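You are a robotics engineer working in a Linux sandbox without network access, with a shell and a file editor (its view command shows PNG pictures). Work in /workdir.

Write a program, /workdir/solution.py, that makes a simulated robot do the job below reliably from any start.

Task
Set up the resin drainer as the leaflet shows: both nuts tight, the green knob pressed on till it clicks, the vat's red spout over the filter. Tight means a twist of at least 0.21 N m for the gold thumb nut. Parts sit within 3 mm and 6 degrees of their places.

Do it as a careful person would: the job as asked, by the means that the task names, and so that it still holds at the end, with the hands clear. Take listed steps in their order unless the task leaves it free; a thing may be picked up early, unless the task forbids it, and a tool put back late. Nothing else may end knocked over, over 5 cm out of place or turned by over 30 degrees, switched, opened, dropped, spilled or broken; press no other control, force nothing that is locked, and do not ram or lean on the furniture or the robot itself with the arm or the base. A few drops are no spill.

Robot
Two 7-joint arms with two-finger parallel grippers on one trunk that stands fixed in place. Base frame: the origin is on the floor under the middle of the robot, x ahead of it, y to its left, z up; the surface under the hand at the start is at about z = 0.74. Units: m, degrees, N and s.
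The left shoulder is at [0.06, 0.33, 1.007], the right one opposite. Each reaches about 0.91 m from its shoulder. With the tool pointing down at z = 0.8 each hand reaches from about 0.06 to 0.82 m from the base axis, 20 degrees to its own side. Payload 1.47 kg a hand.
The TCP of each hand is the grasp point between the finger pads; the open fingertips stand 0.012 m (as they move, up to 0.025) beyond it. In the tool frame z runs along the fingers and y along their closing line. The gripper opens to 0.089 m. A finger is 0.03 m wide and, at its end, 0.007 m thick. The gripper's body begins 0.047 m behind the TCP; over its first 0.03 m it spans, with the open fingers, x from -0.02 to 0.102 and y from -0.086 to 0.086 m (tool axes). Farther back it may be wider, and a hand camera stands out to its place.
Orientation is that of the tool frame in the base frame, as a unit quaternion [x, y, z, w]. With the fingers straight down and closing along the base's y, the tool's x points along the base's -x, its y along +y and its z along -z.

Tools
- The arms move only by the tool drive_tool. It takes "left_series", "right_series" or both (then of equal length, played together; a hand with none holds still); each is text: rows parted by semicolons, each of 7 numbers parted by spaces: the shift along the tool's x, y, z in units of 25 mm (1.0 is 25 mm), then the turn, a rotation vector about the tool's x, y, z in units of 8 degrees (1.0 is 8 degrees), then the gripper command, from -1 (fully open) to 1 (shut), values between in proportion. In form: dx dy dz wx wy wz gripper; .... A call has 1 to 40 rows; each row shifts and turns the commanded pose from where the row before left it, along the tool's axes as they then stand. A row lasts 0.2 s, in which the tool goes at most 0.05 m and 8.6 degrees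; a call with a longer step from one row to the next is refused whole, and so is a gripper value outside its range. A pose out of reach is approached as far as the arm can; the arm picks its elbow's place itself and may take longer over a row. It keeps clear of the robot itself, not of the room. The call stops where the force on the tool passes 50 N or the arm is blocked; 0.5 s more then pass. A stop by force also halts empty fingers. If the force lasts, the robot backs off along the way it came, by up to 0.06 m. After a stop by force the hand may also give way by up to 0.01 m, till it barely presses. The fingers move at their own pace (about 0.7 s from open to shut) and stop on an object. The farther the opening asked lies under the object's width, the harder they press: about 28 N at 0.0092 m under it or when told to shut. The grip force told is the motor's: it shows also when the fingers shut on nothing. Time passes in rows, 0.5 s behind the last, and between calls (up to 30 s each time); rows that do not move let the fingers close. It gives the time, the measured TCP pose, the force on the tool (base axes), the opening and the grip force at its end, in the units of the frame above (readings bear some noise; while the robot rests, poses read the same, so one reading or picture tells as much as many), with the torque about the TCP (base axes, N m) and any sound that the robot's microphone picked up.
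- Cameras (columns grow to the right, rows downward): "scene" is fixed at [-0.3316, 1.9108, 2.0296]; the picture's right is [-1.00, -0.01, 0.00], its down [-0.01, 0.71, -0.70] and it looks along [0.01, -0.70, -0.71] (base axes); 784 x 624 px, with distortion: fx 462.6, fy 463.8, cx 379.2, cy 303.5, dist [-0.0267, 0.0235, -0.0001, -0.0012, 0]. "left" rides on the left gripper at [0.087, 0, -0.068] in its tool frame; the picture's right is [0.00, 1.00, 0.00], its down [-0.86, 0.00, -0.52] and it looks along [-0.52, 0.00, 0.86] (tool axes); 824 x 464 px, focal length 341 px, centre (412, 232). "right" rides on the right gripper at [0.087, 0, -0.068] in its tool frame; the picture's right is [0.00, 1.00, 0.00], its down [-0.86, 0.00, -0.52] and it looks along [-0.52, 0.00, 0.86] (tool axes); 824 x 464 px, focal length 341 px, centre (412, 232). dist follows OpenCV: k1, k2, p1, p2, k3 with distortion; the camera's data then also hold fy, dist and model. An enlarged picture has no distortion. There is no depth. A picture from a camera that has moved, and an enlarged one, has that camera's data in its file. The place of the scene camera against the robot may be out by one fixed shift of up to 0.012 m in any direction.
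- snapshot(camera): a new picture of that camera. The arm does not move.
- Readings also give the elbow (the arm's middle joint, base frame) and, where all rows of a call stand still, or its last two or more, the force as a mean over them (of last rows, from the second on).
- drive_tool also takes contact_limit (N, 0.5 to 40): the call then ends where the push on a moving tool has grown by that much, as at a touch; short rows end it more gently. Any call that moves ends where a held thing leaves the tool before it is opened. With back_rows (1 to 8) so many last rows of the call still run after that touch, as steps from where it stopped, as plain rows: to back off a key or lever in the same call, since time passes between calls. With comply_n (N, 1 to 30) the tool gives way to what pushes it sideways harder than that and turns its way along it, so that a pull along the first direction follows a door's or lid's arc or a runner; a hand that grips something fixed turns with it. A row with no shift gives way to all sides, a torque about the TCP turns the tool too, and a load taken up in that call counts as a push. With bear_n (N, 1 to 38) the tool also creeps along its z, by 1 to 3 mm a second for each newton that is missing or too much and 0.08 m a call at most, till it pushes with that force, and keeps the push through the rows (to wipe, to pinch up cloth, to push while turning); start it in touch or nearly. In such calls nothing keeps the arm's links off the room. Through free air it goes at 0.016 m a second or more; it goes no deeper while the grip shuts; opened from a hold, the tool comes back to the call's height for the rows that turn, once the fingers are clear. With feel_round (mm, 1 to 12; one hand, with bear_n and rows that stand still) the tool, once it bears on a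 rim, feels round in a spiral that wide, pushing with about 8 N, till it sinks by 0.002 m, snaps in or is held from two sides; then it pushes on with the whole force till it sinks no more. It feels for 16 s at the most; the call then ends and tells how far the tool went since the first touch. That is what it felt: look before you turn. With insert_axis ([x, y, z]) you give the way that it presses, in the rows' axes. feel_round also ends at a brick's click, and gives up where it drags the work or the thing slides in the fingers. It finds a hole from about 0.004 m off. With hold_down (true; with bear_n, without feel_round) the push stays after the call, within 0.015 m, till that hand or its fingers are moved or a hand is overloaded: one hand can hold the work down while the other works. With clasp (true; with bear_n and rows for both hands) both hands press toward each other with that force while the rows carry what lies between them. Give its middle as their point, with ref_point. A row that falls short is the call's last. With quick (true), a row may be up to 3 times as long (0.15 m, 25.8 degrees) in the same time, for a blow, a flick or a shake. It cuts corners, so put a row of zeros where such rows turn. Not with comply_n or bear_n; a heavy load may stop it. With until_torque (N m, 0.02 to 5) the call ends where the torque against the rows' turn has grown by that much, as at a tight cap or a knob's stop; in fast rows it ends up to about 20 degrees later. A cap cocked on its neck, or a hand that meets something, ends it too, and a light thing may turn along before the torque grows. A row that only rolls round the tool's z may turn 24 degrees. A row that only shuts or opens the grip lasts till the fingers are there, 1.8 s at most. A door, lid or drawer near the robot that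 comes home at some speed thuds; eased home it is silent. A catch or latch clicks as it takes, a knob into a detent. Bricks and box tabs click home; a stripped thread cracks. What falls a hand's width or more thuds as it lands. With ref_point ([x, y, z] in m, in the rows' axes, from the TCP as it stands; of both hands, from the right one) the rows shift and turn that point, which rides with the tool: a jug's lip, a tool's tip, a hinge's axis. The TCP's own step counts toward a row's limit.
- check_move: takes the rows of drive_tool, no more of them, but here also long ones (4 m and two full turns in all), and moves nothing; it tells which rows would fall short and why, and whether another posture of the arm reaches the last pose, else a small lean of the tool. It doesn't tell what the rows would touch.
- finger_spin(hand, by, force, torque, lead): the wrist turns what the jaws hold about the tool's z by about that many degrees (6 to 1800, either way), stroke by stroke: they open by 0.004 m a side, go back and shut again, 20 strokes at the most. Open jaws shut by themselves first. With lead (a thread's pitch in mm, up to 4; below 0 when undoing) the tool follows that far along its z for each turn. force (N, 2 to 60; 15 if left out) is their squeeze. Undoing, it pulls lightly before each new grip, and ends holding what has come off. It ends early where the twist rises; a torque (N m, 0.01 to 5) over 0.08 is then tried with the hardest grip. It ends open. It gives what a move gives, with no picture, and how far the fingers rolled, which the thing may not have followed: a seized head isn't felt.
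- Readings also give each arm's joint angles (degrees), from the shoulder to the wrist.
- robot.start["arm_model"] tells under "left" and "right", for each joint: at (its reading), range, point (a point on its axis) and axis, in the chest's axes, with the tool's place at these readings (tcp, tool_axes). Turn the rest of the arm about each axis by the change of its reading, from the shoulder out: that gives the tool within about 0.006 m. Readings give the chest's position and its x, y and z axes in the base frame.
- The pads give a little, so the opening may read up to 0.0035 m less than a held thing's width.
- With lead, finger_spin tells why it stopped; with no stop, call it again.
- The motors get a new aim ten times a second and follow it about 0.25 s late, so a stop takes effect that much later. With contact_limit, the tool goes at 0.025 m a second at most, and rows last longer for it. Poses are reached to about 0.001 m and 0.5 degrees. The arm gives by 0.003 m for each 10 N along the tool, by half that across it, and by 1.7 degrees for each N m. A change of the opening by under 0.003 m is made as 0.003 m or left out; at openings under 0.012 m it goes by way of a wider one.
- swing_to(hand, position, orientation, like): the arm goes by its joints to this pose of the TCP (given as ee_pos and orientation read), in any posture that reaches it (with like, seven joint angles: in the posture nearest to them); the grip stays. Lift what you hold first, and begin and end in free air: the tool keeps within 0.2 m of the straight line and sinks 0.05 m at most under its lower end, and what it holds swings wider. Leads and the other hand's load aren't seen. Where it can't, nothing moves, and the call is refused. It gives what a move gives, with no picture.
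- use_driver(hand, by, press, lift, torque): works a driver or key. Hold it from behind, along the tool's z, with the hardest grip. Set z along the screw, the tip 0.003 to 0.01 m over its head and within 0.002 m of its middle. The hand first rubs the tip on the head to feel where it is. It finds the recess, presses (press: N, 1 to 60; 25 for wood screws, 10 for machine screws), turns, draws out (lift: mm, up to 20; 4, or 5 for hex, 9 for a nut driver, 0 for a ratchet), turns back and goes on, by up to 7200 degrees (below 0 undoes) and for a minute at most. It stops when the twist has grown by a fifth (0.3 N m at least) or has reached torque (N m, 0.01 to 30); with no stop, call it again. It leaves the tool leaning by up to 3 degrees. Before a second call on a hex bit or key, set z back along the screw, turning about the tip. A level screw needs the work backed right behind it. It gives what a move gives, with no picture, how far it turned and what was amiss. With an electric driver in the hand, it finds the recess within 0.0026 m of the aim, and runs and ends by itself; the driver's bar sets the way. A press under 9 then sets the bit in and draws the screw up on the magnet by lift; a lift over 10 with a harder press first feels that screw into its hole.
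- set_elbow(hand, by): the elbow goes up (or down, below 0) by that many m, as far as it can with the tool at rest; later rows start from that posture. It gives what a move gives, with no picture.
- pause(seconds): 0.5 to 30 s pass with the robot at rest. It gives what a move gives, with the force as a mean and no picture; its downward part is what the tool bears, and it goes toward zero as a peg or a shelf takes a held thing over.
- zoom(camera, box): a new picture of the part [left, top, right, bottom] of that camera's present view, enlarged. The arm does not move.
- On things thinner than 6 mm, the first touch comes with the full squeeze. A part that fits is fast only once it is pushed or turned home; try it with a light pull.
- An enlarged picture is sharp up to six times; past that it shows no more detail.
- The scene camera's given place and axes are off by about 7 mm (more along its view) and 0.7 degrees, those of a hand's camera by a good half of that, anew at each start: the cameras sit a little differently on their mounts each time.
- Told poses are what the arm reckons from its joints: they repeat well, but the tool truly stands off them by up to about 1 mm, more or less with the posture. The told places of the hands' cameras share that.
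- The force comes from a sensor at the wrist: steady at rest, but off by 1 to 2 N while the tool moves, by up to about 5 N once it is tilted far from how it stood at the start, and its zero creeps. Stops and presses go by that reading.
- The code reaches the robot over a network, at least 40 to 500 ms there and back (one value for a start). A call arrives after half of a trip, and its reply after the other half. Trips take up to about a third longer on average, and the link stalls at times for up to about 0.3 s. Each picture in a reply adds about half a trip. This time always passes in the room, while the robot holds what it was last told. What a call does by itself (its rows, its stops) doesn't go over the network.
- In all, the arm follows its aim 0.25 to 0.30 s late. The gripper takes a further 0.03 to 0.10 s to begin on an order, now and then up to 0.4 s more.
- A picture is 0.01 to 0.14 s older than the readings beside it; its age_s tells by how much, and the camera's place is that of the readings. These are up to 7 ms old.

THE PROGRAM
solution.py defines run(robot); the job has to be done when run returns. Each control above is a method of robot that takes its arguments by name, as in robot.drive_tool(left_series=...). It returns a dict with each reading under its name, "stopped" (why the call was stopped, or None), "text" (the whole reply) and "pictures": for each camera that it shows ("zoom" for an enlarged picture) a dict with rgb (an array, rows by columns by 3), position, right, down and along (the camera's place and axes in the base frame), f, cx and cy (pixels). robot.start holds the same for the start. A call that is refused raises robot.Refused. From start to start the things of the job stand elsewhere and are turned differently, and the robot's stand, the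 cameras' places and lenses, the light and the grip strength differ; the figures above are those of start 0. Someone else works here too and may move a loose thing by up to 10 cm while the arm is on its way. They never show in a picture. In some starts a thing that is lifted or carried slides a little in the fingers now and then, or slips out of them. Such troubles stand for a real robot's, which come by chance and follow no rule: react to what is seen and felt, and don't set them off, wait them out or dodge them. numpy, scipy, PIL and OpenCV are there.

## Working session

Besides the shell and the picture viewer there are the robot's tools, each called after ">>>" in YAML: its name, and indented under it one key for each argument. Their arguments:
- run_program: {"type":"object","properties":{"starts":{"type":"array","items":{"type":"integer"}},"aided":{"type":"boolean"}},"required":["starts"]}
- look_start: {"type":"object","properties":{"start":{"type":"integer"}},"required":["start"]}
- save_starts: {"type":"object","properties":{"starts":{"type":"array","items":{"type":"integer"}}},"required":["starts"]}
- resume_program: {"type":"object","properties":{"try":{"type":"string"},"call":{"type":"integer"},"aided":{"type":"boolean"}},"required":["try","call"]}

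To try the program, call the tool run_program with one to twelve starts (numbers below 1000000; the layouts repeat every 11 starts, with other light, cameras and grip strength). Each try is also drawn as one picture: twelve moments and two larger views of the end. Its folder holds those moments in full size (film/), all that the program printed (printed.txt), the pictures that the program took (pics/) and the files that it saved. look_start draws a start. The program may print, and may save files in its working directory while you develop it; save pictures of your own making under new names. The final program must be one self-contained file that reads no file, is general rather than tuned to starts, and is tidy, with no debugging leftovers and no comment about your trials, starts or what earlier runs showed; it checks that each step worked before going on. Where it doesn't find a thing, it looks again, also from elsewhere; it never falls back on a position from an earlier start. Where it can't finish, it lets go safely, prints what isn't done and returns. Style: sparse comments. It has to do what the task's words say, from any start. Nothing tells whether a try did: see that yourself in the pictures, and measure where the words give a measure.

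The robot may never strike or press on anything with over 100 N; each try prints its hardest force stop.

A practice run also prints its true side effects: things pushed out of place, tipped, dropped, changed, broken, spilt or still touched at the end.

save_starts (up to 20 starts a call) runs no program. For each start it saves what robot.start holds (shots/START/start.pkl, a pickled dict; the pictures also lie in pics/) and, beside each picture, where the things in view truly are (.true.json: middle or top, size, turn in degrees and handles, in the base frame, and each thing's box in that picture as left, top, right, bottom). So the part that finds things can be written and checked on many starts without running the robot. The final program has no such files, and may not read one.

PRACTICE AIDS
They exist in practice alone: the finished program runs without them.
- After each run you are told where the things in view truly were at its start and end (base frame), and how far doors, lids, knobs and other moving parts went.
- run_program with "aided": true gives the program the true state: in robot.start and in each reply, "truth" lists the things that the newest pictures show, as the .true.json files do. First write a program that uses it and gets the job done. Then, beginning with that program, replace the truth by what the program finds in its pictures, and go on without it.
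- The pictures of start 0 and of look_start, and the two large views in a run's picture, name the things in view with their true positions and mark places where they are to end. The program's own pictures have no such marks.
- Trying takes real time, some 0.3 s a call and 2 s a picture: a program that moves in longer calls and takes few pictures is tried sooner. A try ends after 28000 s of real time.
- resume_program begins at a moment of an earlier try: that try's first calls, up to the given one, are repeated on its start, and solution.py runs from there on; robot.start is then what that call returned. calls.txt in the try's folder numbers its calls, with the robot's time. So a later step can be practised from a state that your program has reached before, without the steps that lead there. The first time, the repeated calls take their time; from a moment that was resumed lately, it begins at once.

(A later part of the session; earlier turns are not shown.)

View /tmp/m0.png

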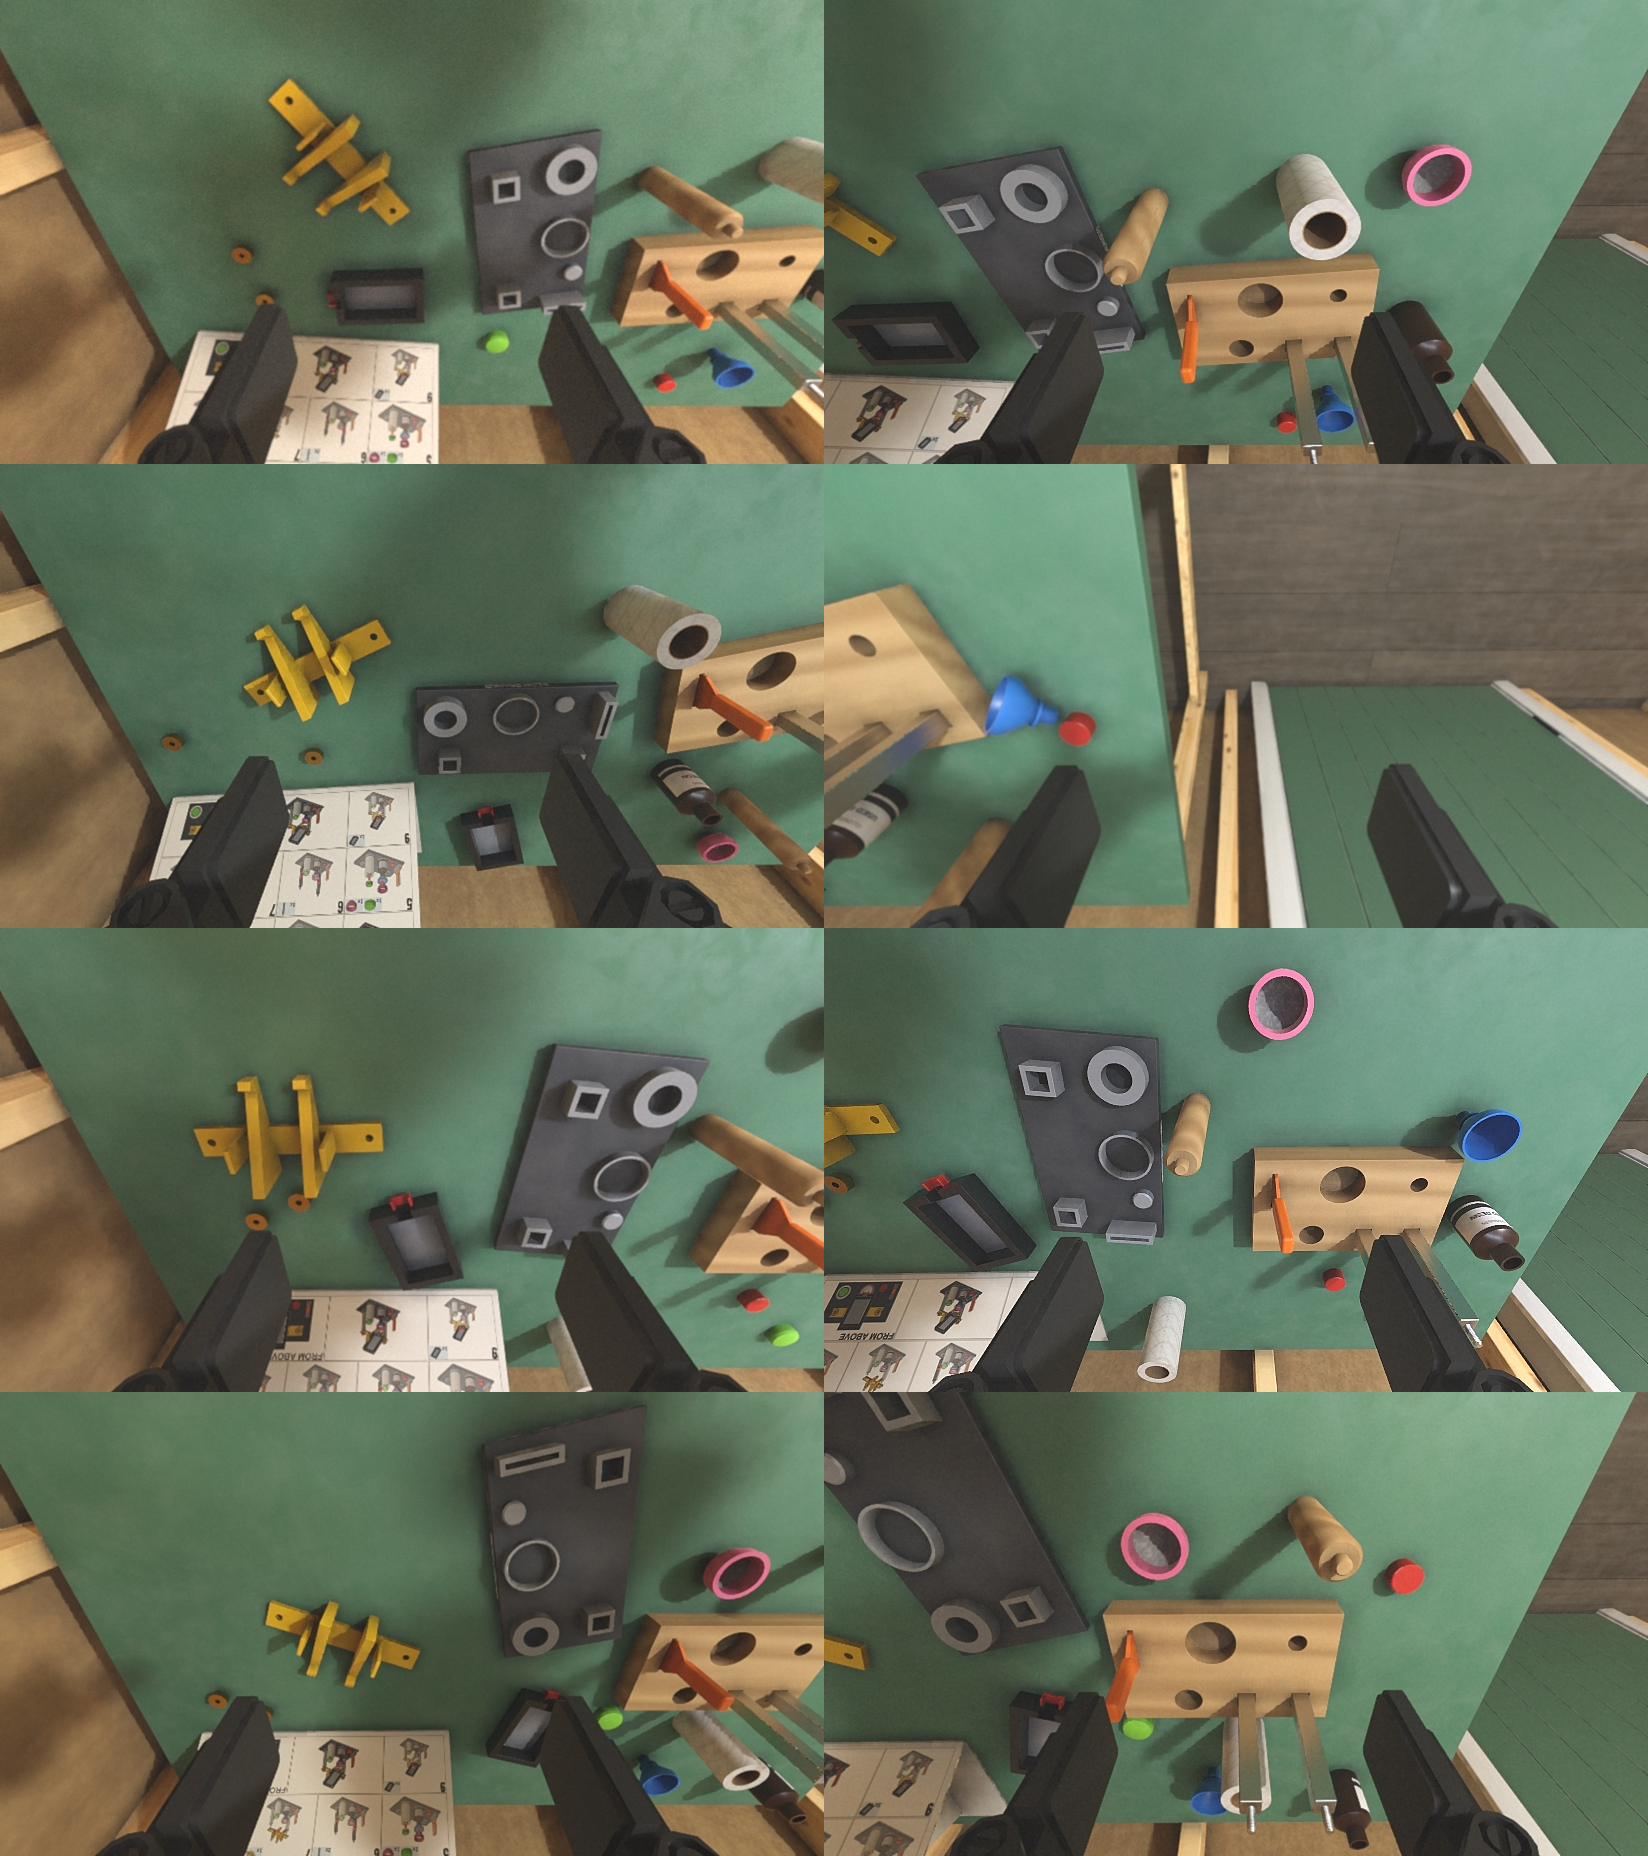

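```bash
mkdir -p /workdir/dev; cd /workdir; cat > dev/lib0.py <<'EOF'
import numpy as np, pickle, time
from scipy.spatial.transform import Rotation as Rot
from PIL import Image
def down(yaw=0.0, pitch=0.0):
    return Rot.from_euler('z',yaw,degrees=True).as_matrix()@Rot.from_euler('y',-pitch,degrees=True).as_matrix()@np.diag([-1.,1,-1])
class B:
    def __init__(s,robot):
        s.r=robot; s.last=dict(robot.start); s.g={'left':-1,'right':-1}
    def call(s,n,**k):
        o=getattr(s.r,n)(**k); s.last.update(o); return o
    def pose(s,h):
        return np.array(s.last[h+'_ee_pos']),Rot.from_quat(s.last[h+'_orientation']).as_matrix()
    def rows(s,h,p,R,step=0.04,astep=8,g=None):
        p0,R0=s.pose(h); p=np.array(p,float)
        if g is None: g=s.g[h]
        s.g[h]=g
        rv=Rot.from_matrix(R0.T@R).as_rotvec()
        n=int(max(1,np.ceil(np.linalg.norm(p-p0)/step),np.ceil(np.degrees(np.linalg.norm(rv))/astep)))
        out=[]
        for i in range(n):
            Ri=R0@Rot.from_rotvec(rv*i/n).as_matrix()
            d=Ri.T@(p-p0)/n/0.025
            out.append(' '.join('%.4f'%v for v in [*d,*(np.degrees(rv)/n/8),g]))
        return out
    def go(s,h,p,R,step=0.04,g=None,**k):
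        return s.call('drive_tool',**{h+'_series':';'.join(s.rows(h,p,R,step,g=g))},**k)
def save(name,pic):
    Image.fromarray(pic['rgb']).save(name+'.png')
    pickle.dump(pic,open(name+'.pkl','wb'))
EOF
cat dev/lib0.py > solution.py; cat >> solution.py <<'EOF'
def run(robot):
    b=B(robot)
    t=time.time()
    o=b.go('right',[0.52,-0.36,1.10],down(0,35))
    print(o['text']); print(o.keys(), o['pictures'].keys(), time.time()-t)
    o=robot.snapshot(camera='right'); print(o['text'],o['pictures'].keys())
    save('leaf',o['pictures']['right'])
    for i,box in enumerate([[200,0,620,240],[200,120,620,360],[300,60,510,180],[300,160,510,280]]):
        o=robot.zoom(camera='right',box=box); print(o['text'], {k:(v.shape if k=='rgb' else v) for k,v in o['pictures']['zoom'].items()})
        save('z%d'%i,o['pictures']['zoom'])
    print(robot.check_move(right_series='0 0 1 0 0 0 -1;-20 0 0 0 0 0 -1'))
EOF
```

```text
(no output)
```

>>> run_program:
  starts: [0]
  aided: true

```text
start 0: the program ran to its end; ended at 6 s after 7 calls; force stops 0; side effects: none; picture: runs/002_start0/film.png
truly, at the start (base frame, m): drainer base middle [0.581, -0.031, 0.761], turned -170.0 degrees; square post middle [0.686, 0.344, 0.837], turned -85.0 degrees; square post middle [0.692, 0.279, 0.837], turned -85.0 degrees; small brown bottle middle [0.667, 0.438, 0.79], turned 94.0 degrees; blue funnel middle [0.833, 0.351, 0.767], turned -92.0 degrees; pink filter middle [0.45, 0.399, 0.759], turned -104.0 degrees; yellow cradle middle [0.48, -0.299, 0.769], turned 39.0 degrees; small black vat middle [0.694, -0.259, 0.754], turned 3.0 degrees; orange scraper middle [0.628, 0.15, 0.808], turned -85.0 degrees; red bottle top middle [0.914, 0.29, 0.749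], turned 10.0 degrees; wooden spindle middle [0.493, 0.109, 0.812], turned 172.0 degrees; short paper roll middle [0.468, 0.274, 0.795], turned -84.0 degrees; gold thumb nut middle [0.704, -0.437, 0.747], turned 164.0 degrees; gold thumb nut middle [0.614, -0.451, 0.747], turned -177.0 degrees; green knob middle [0.803, -0.052, 0.749], turned 52.0 degrees; wooden parts block middle [0.649, 0.25, 0.757], turned -85.0 degrees
truly, at the end (base frame, m): drainer base middle [0.581, -0.031, 0.761], turned -170.0 degrees; square post middle [0.686, 0.344, 0.837], turned -85.0 degrees; square post middle [0.692, 0.279, 0.837], turned -85.0 degrees; small brown bottle middle [0.667, 0.438, 0.79], turned 94.0 degrees; blue funnel middle [0.833, 0.351, 0.767], turned -92.0 degrees; pink filter middle [0.45, 0.399, 0.759], turned -104.0 degrees; yellow cradle middle [0.48, -0.299, 0.769], turned 39.0 degrees; small black vat middle [0.694, -0.259, 0.754], turned 3.0 degrees; orange scraper middle [0.628, 0.15, 0.808], turned -85.0 degrees; red bottle top middle [0.914, 0.29, 0.749], turned 10.0 degrees; wooden spindle middle [0.493, 0.109, 0.812], turned 172.0 degrees; short paper roll middle [0.468, 0.274, 0.795], turned -84.0 degrees; gold thumb nut middle [0.704, -0.437, 0.747], turned 164.0 degrees; gold thumb nut middle [0.614, -0.451, 0.747], turned -177.0 degrees; green knob middle [0.803, -0.052, 0.749], turned 52.0 degrees; wooden parts block middle [0.649, 0.25, 0.757], turned -85.0 degrees
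 would fall short': 'row 2 (row 2: joint 7 at its end (1 is at the shoulder); short by 0.208 m and 0.0 degrees; no clear posture reaches the last pose from here)', 'truth': [{'name': 'drainer base', 'centre': [0.581, -0.031, 0.761], 'size': [0.28, 0.16, 0.042], 'yaw': -170.0, 'tilt': 0, 'foot_top_z': [0.74, 0.782]}, {'name': 'square post', 'centre': [0.686, 0.344, 0.837], 'size': [0.02, 0.02, 0.183], 'yaw': -85.0, 'tilt': 0, 'foot_top_z': [0.746, 0.929]}, {'name': 'square post', 'centre': [0.692, 0.279, 0.837], 'size': [0.02, 0.02, 0.183], 'yaw': -85.0, 'tilt': 0, 'foot_top_z': [0.746, 0.929]}, {'name': 'small brown bottle', 'centre': [0.667, 0.438, 0.79], 'size': [0.054, 0.054, 0.1], 'yaw': 94.0, 'tilt': 0, 'foot_top_z': [0.74, 0.84]}, {'name': 'blue funnel', 'centre': [0.833, 0.351, 0.767], 'size': [0.06, 0.06, 0.055], 'yaw': -92.0, 'tilt': 0, 'foot_top_z': [0.74, 0.795]}, {'name': 'pink filter', 'centre': [0.45, 0.399, 0.759], 'size': [0.06, 0.06, 0.038], 'yaw': -104.0, 'tilt': 0, 'foot_top_z': [0.74, 0.778]}, {'name': 'yellow cradle', 'centre': [0.48, -0.299, 0.769], 'size': [0.214, 0.119, 0.059], 'yaw': 39.0, 'tilt': 0, 'foot_top_z': [0.74, 0.799]}, {'name': 'small black vat', 'centre': [0.694, -0.259, 0.754], 'size': [0.092, 0.153, 0.028], 'yaw': 3.0, 'tilt': 0, 'foot_top_z': [0.74, 0.768]}, {'name': 'orange scraper', 'centre': [0.628, 0.15, 0.808], 'size': [0.013, 0.05, 0.124], 'yaw': -85.0, 'tilt': 2, 'foot_top_z': [0.746, 0.87]}, {'name': 'red bottle top', 'centre': [0.914, 0.29, 0.749], 'size': [0.033, 0.033, 0.019], 'yaw': 10.0, 'tilt': 0, 'foot_top_z': [0.74, 0.759]}, {'name': 'wooden spindle', 'centre': [0.493, 0.109, 0.812], 'size': [0.032, 0.032, 0.143], 'yaw': 172.0, 'tilt': 0, 'foot_top_z': [0.74, 0.883]}, {'name': 'short paper roll', 'centre': [0.468, 0.274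, 0.795], 'size': [0.058, 0.058, 0.11], 'yaw': -84.0, 'tilt': 0, 'foot_top_z': [0.74, 0.85]}, {'name': 'gold thumb nut', 'centre': [0.704, -0.437, 0.747], 'size': [0.028, 0.028, 0.015], 'yaw': 164.0, 'tilt': 0, 'foot_top_z': [0.74, 0.755]}, {'name': 'gold thumb nut', 'centre': [0.614, -0.451, 0.747], 'size': [0.028, 0.028, 0.015], 'yaw': -177.0, 'tilt': 0, 'foot_top_z': [0.74, 0.755]}, {'name': 'green knob', 'centre': [0.803, -0.052, 0.749], 'size': [0.042, 0.042, 0.019], 'yaw': 52.0, 'tilt': 0, 'foot_top_z': [0.74, 0.759]}, {'name': 'wooden parts block', 'centre': [0.649, 0.25, 0.757], 'size': [0.25, 0.15, 0.034], 'yaw': -85.0, 'tilt': 0, 'foot_top_z': [0.74, 0.774]}], 'pictures': {}}
```

```bash
cd /workdir; ls -R runs/002_start0 | head -60; cut -c1-600 runs/002_start0/printed.txt | head -60; cat runs/002_start0/calls.txt | cut -c1-200
```

```text
runs/002_start0:
calls.txt
film
film.png
leaf.pkl
leaf.png
pics
printed.txt
solution.py
z0.pkl
z0.png
z1.pkl
z1.png
z2.pkl
z2.png
z3.pkl
z3.png

runs/002_start0/film:
00_0s.png
01_0s.png
02_0s.png
03_5s.png
04_5s.png
05_5s.png
06_5s.png
07_5s.png
08_5s.png
09_6s.png
10_6s.png
11_6s.png

runs/002_start0/pics:
000_left.json
000_left.png
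000_right.json
000_right.png
000_scene.json
000_scene.png
002_right.json
002_right.png
003_zoom.json
003_zoom.png
004_zoom.json
004_zoom.png
005_zoom.json
005_zoom.png
006_zoom.json
006_zoom.png
clock: 1.7
left_ee_pos: [0.4183, 0.1986, 1.0203]
left_orientation: [-0.001, 1.0, 0.0, 0.0]
left_ft_force: [-0.1, 0.2, -0.2]
left_moment: [-0.03, -0.02, 0.0]
left_opening: 0.0888
left_grasp_force: 0.1
left_joint angles: [38.2, -19.4, -15.7, 126.9, -5.5, 71.9, -154.9]
left_elbow: [0.03, 0.372, 1.3]
right_ee_pos: [0.5197, -0.3598, 1.0997]
right_orientation: [0.0, 0.954, 0.003, 0.299]
right_ft_force: [-0.2, 0.1, -0.5]
right_moment: [0.02, -0.08, 0.03]
right_opening: 0.0888
right_grasp_force: 0.1
right_joint angles: [63.6, -50.9, -49.4, 131.7, -55.0, 57.6, -145.1]
right_elbow: [0.004, -0.5321, 1.2182]
right joints allow a turn about the tool's z of: [360.0, -40.0]
chest position: [-0.0002, 0.0001, 1.0069]
chest axes: [[1.0, 0.0, 0.0], [0.0, 1.0, 0.0], [0.0, 0.0, 1.0]]
dict_keys(['stopped', 'text', 'clock', 'left_ee_pos', 'left_orientation', 'left_ft_force', 'left_moment', 'left_opening', 'left_grasp_force', 'left_joint angles', 'left_elbow', 'right_ee_pos', 'right_orientation', 'right_ft_force', 'right_moment', 'right_opening', 'right_grasp_force', 'right_joint angles', 'right_elbow', "right joints allow a turn about the tool's z of", 'chest position', 'chest axes', 'truth', 'pictures']) dict_keys([]) 1.2874574661254883
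taken dict_keys(['right'])
1.93 times; it has an f, cx and cy of its own {'position': array([ 0.4107, -0.3602,  1.1073]), 'right': array([-0.    ,  1.    ,  0.0055]), 'down': array([ 0.4051, -0.005 ,  0.9142]), 'along': array([ 0.9143,  0.0022, -0.4051]), 'f': 659.3, 'cx': 415.9, 'cy': 448.5, 'age_s': 0.047, 'rgb': (464, 824, 3)}
1.93 times; it has an f, cx and cy of its own {'position': array([ 0.4107, -0.3602,  1.1073]), 'right': array([-0.    ,  1.    ,  0.0054]), 'down': array([ 0.4052, -0.005 ,  0.9142]), 'along': array([ 0.9143,  0.0023, -0.4052]), 'f': 659.3, 'cx': 415.9, 'cy': 216.5, 'age_s': 0.028, 'rgb': (464, 824, 3)}
3.87 times; it has an f, cx and cy of its own {'position': array([ 0.4107, -0.3602,  1.1073]), 'right': array([-0.    ,  1.    ,  0.0055]), 'down': array([ 0.4051, -0.005 ,  0.9142]), 'along': array([ 0.9143,  0.0023, -0.4051]), 'f': 1318.6, 'cx': 439.1, 'cy': 665.1, 'age_s': 0.023, 'rgb': (464, 824, 3)}
3.87 times; it has an f, cx and cy of its own {'position': array([ 0.4107, -0.3602,  1.1073]), 'right': array([-0.    ,  1.    ,  0.0055]), 'down': array([ 0.4052, -0.005 ,  0.9142]), 'along': array([ 0.9143,  0.0023, -0.4051]), 'f': 1318.6, 'cx': 439.1, 'cy': 278.4, 'age_s': 0.038, 'rgb': (464, 824, 3)}
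{'stopped': None, 'text': 'right hand would fall short: row 2 (row 2: joint 7 at its end (1 is at the shoulder); short by 0.208 m and 0.0 degrees; no clear posture reaches the last pose from here)', 'right hand would fall short': 'row 2 (row 2: joint 7 at its end (1 is at the shoulder); short by 0.208 m and 0.0 degrees; no clear posture reaches the last pose from here)', 'truth': [{'name': 'drainer base', 'centre': [0.581, -0.031, 0.761], 'size': [0.28, 0.16, 0.042], 'yaw': -170.0, 'tilt': 0, 'foot_top_z': [0.74, 0.782]}, {'name': 'square post', 'centre': [0.686, 0.344, 0.837], 'size': [0.02, 
1 1.7 s drive_tool
2 2.1 s snapshot
3 2.8 s zoom
4 3.6 s zoom
5 4.3 s zoom
6 5.0 s zoom
7 5.8 s check_move
```

View /workdir/runs/002_start0/film.png

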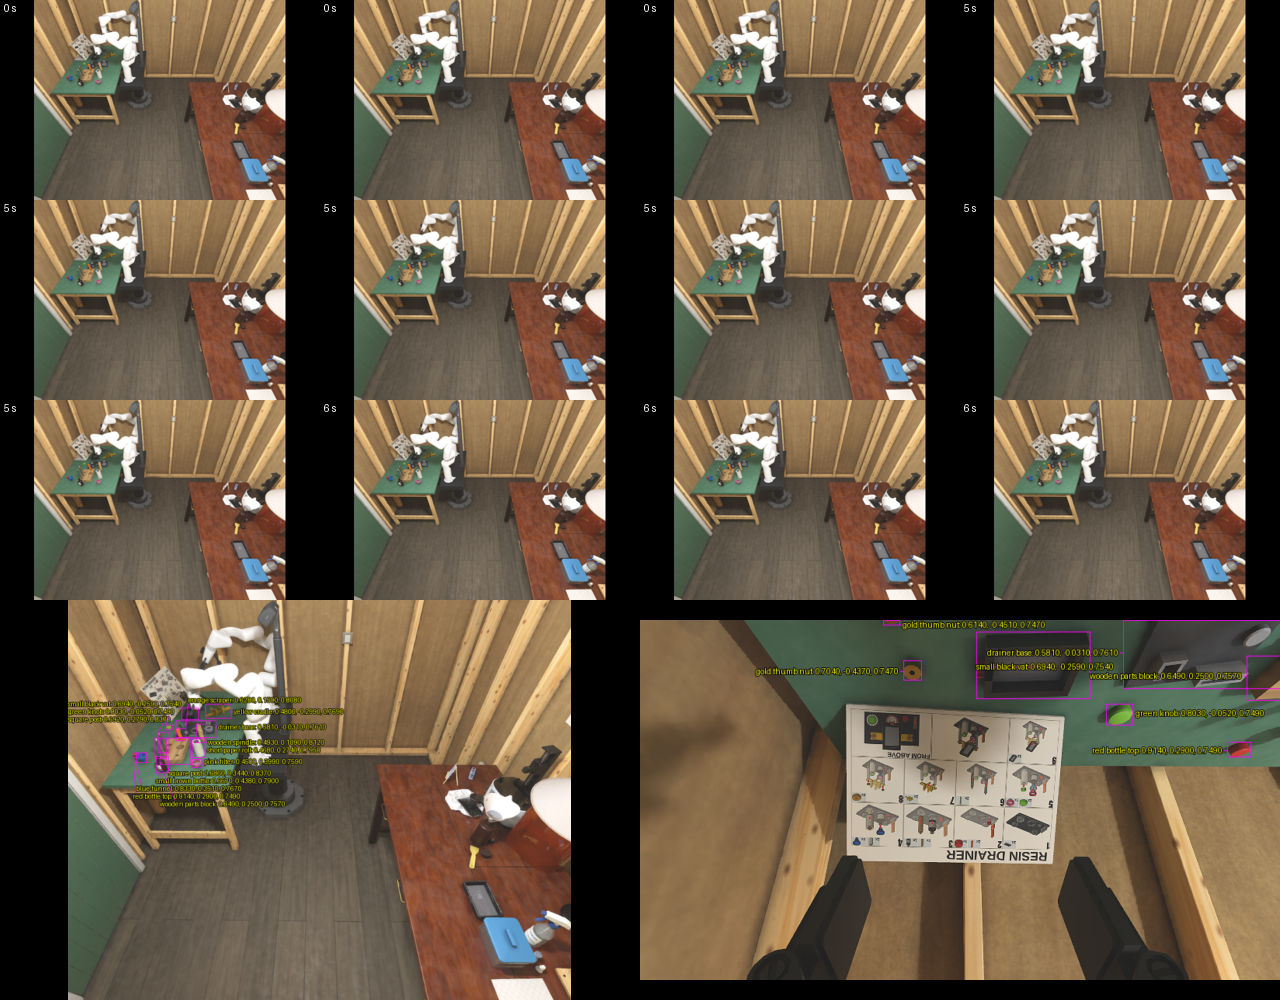

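```bash
cd /workdir; cat dev/lib0.py > solution.py; cat >> solution.py <<'EOF'
def run(robot):
    b=B(robot)
    o=b.go('right',[0.52,-0.36,1.10],down(0,35))
    o=b.go('right',[0.64,-0.38,1.03],down(0,30))
    o=robot.snapshot(camera='right')
    save('leaf',o['pictures']['right'])
    big=np.zeros((464*5,824*5,3),np.uint8)
    for j in range(5):
      for i in range(1,4):
        w,h=824/5,464/5
        o=robot.zoom(camera='right',box=[i*w,j*h,(i+1)*w,(j+1)*h]); z=o['pictures']['zoom']
        print(z['f'],z['cx'],z['cy'])
        big[j*464:(j+1)*464,i*824:(i+1)*824]=z['rgb']
    Image.fromarray(big[::-1,::-1]).save('big.png')
EOF
```

```text
(no output)
```

>>> run_program:
  starts: [0]

```text
start 0: the program ran to its end; ended at 13 s after 18 calls; force stops 0; side effects: none; picture: runs/003_start0/film.png
truly, at the start (base frame, m): drainer base middle [0.581, -0.031, 0.761], turned -170.0 degrees; square post middle [0.686, 0.344, 0.837], turned -85.0 degrees; square post middle [0.692, 0.279, 0.837], turned -85.0 degrees; small brown bottle middle [0.667, 0.438, 0.79], turned 94.0 degrees; blue funnel middle [0.833, 0.351, 0.767], turned -92.0 degrees; pink filter middle [0.45, 0.399, 0.759], turned -104.0 degrees; yellow cradle middle [0.48, -0.299, 0.769], turned 39.0 degrees; small black vat middle [0.694, -0.259, 0.754], turned 3.0 degrees; orange scraper middle [0.628, 0.15, 0.808], turned -85.0 degrees; red bottle top middle [0.914, 0.29, 0.749], turned 10.0 degrees; wooden spindle middle [0.493, 0.109, 0.812], turned 172.0 degrees; short paper roll middle [0.468, 0.274, 0.795], turned -84.0 degrees; gold thumb nut middle [0.704, -0.437, 0.747], turned 164.0 degrees; gold thumb nut middle [0.614, -0.451, 0.747], turned -177.0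 degrees; green knob middle [0.803, -0.052, 0.749], turned 52.0 degrees; wooden parts block middle [0.649, 0.25, 0.757], turned -85.0 degrees
truly, at the end (base frame, m): drainer base middle [0.581, -0.031, 0.761], turned -170.0 degrees; square post middle [0.686, 0.344, 0.837], turned -85.0 degrees; square post middle [0.692, 0.279, 0.837], turned -85.0 degrees; small brown bottle middle [0.667, 0.438, 0.79], turned 94.0 degrees; blue funnel middle [0.833, 0.351, 0.767], turned -92.0 degrees; pink filter middle [0.45, 0.399, 0.759], turned -104.0 degrees; yellow cradle middle [0.48, -0.299, 0.769], turned 39.0 degrees; small black vat middle [0.694, -0.259, 0.754], turned 3.0 degrees; orange scraper middle [0.628, 0.15, 0.808], turned -85.0 degrees; red bottle top middle [0.914, 0.29, 0.749], turned 10.0 degrees; wooden spindle middle [0.493, 0.109, 0.812], turned 172.0 degrees; short paper roll middle [0.468, 0.274, 0.795], turned -84.0 degrees; gold thumb nut middle [0.704, -0.437, 0.747], turned 164.0 degrees; green knob middle [0.803, -0.052, 0.749], turned 52.0 degrees; leaflet middle [0.895, -0.37, 0.873], turned -94.0 degrees; wooden parts block middle [0.649, 0.25, 0.757], turned -85.0 degrees
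1705.1 1236.0 1160.0
1705.1 412.0 1160.0
1705.1 -412.0 1160.0
1705.1 1236.0 696.0
1705.1 412.0 696.0
1705.1 -412.0 696.0
1705.1 1236.0 232.0
1705.1 412.0 232.0
1705.1 -412.0 232.0
1705.1 1236.0 -232.0
1705.1 412.0 -232.0
1705.1 -412.0 -232.0
1705.1 1236.0 -696.0
1705.1 412.0 -696.0
1705.1 -412.0 -696.0
```

```bash
cd /workdir; python3 -c "
from PIL import Image
im=Image.open('runs/003_start0/big.png'); print(im.size)
im.resize((1030,580)).save('/tmp/a.png')
im.crop((900,300,3296,2200)).resize((1800,1427),Image.LANCZOS).save('/tmp/b.png')"
```

```text
(4120, 2320)
```

View /tmp/b.png

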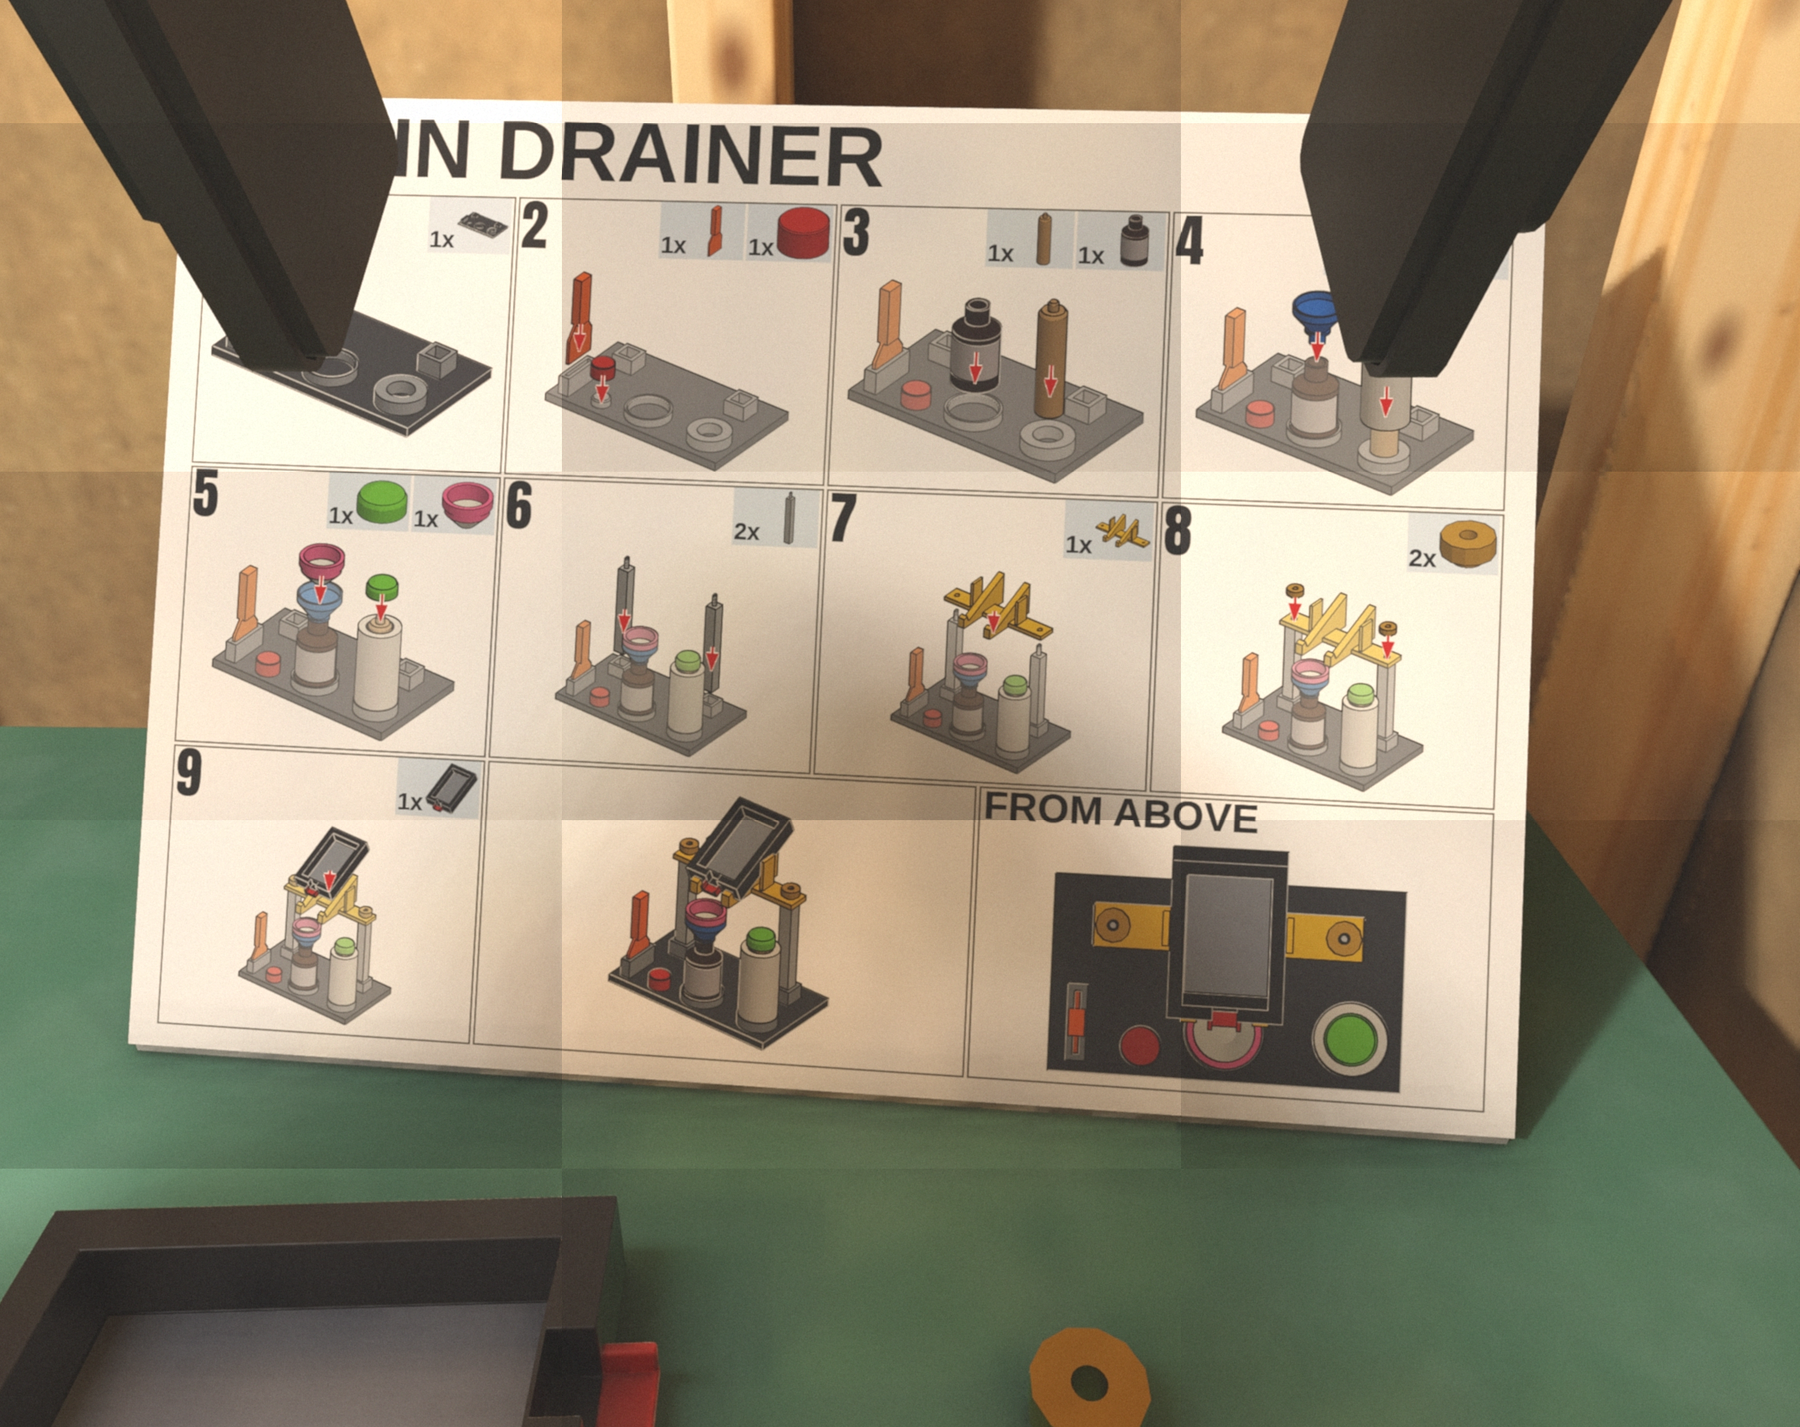

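```bash
cd /workdir; python3 -c "
from PIL import Image
im=Image.open('runs/003_start0/big.png')
s=2396/1800
im.crop((int(900+580*s),int(300+780*s),int(900+1430*s),int(300+1110*s))).resize((1700,660),Image.LANCZOS).save('/tmp/b.png')
m=Image.new('RGB',(618*2,348*7))
for i,s in enumerate([4,5,6,7,8,9,10]):
    m.paste(Image.open(f'shots/{s}/pics/000_right.png').resize((618,348)),(0,348*i))
    m.paste(Image.open(f'shots/{s}/pics/000_left.png').resize((618,348)),(618,348*i))
m.save('/tmp/m1.png')
"
```

```text
(no output)
```

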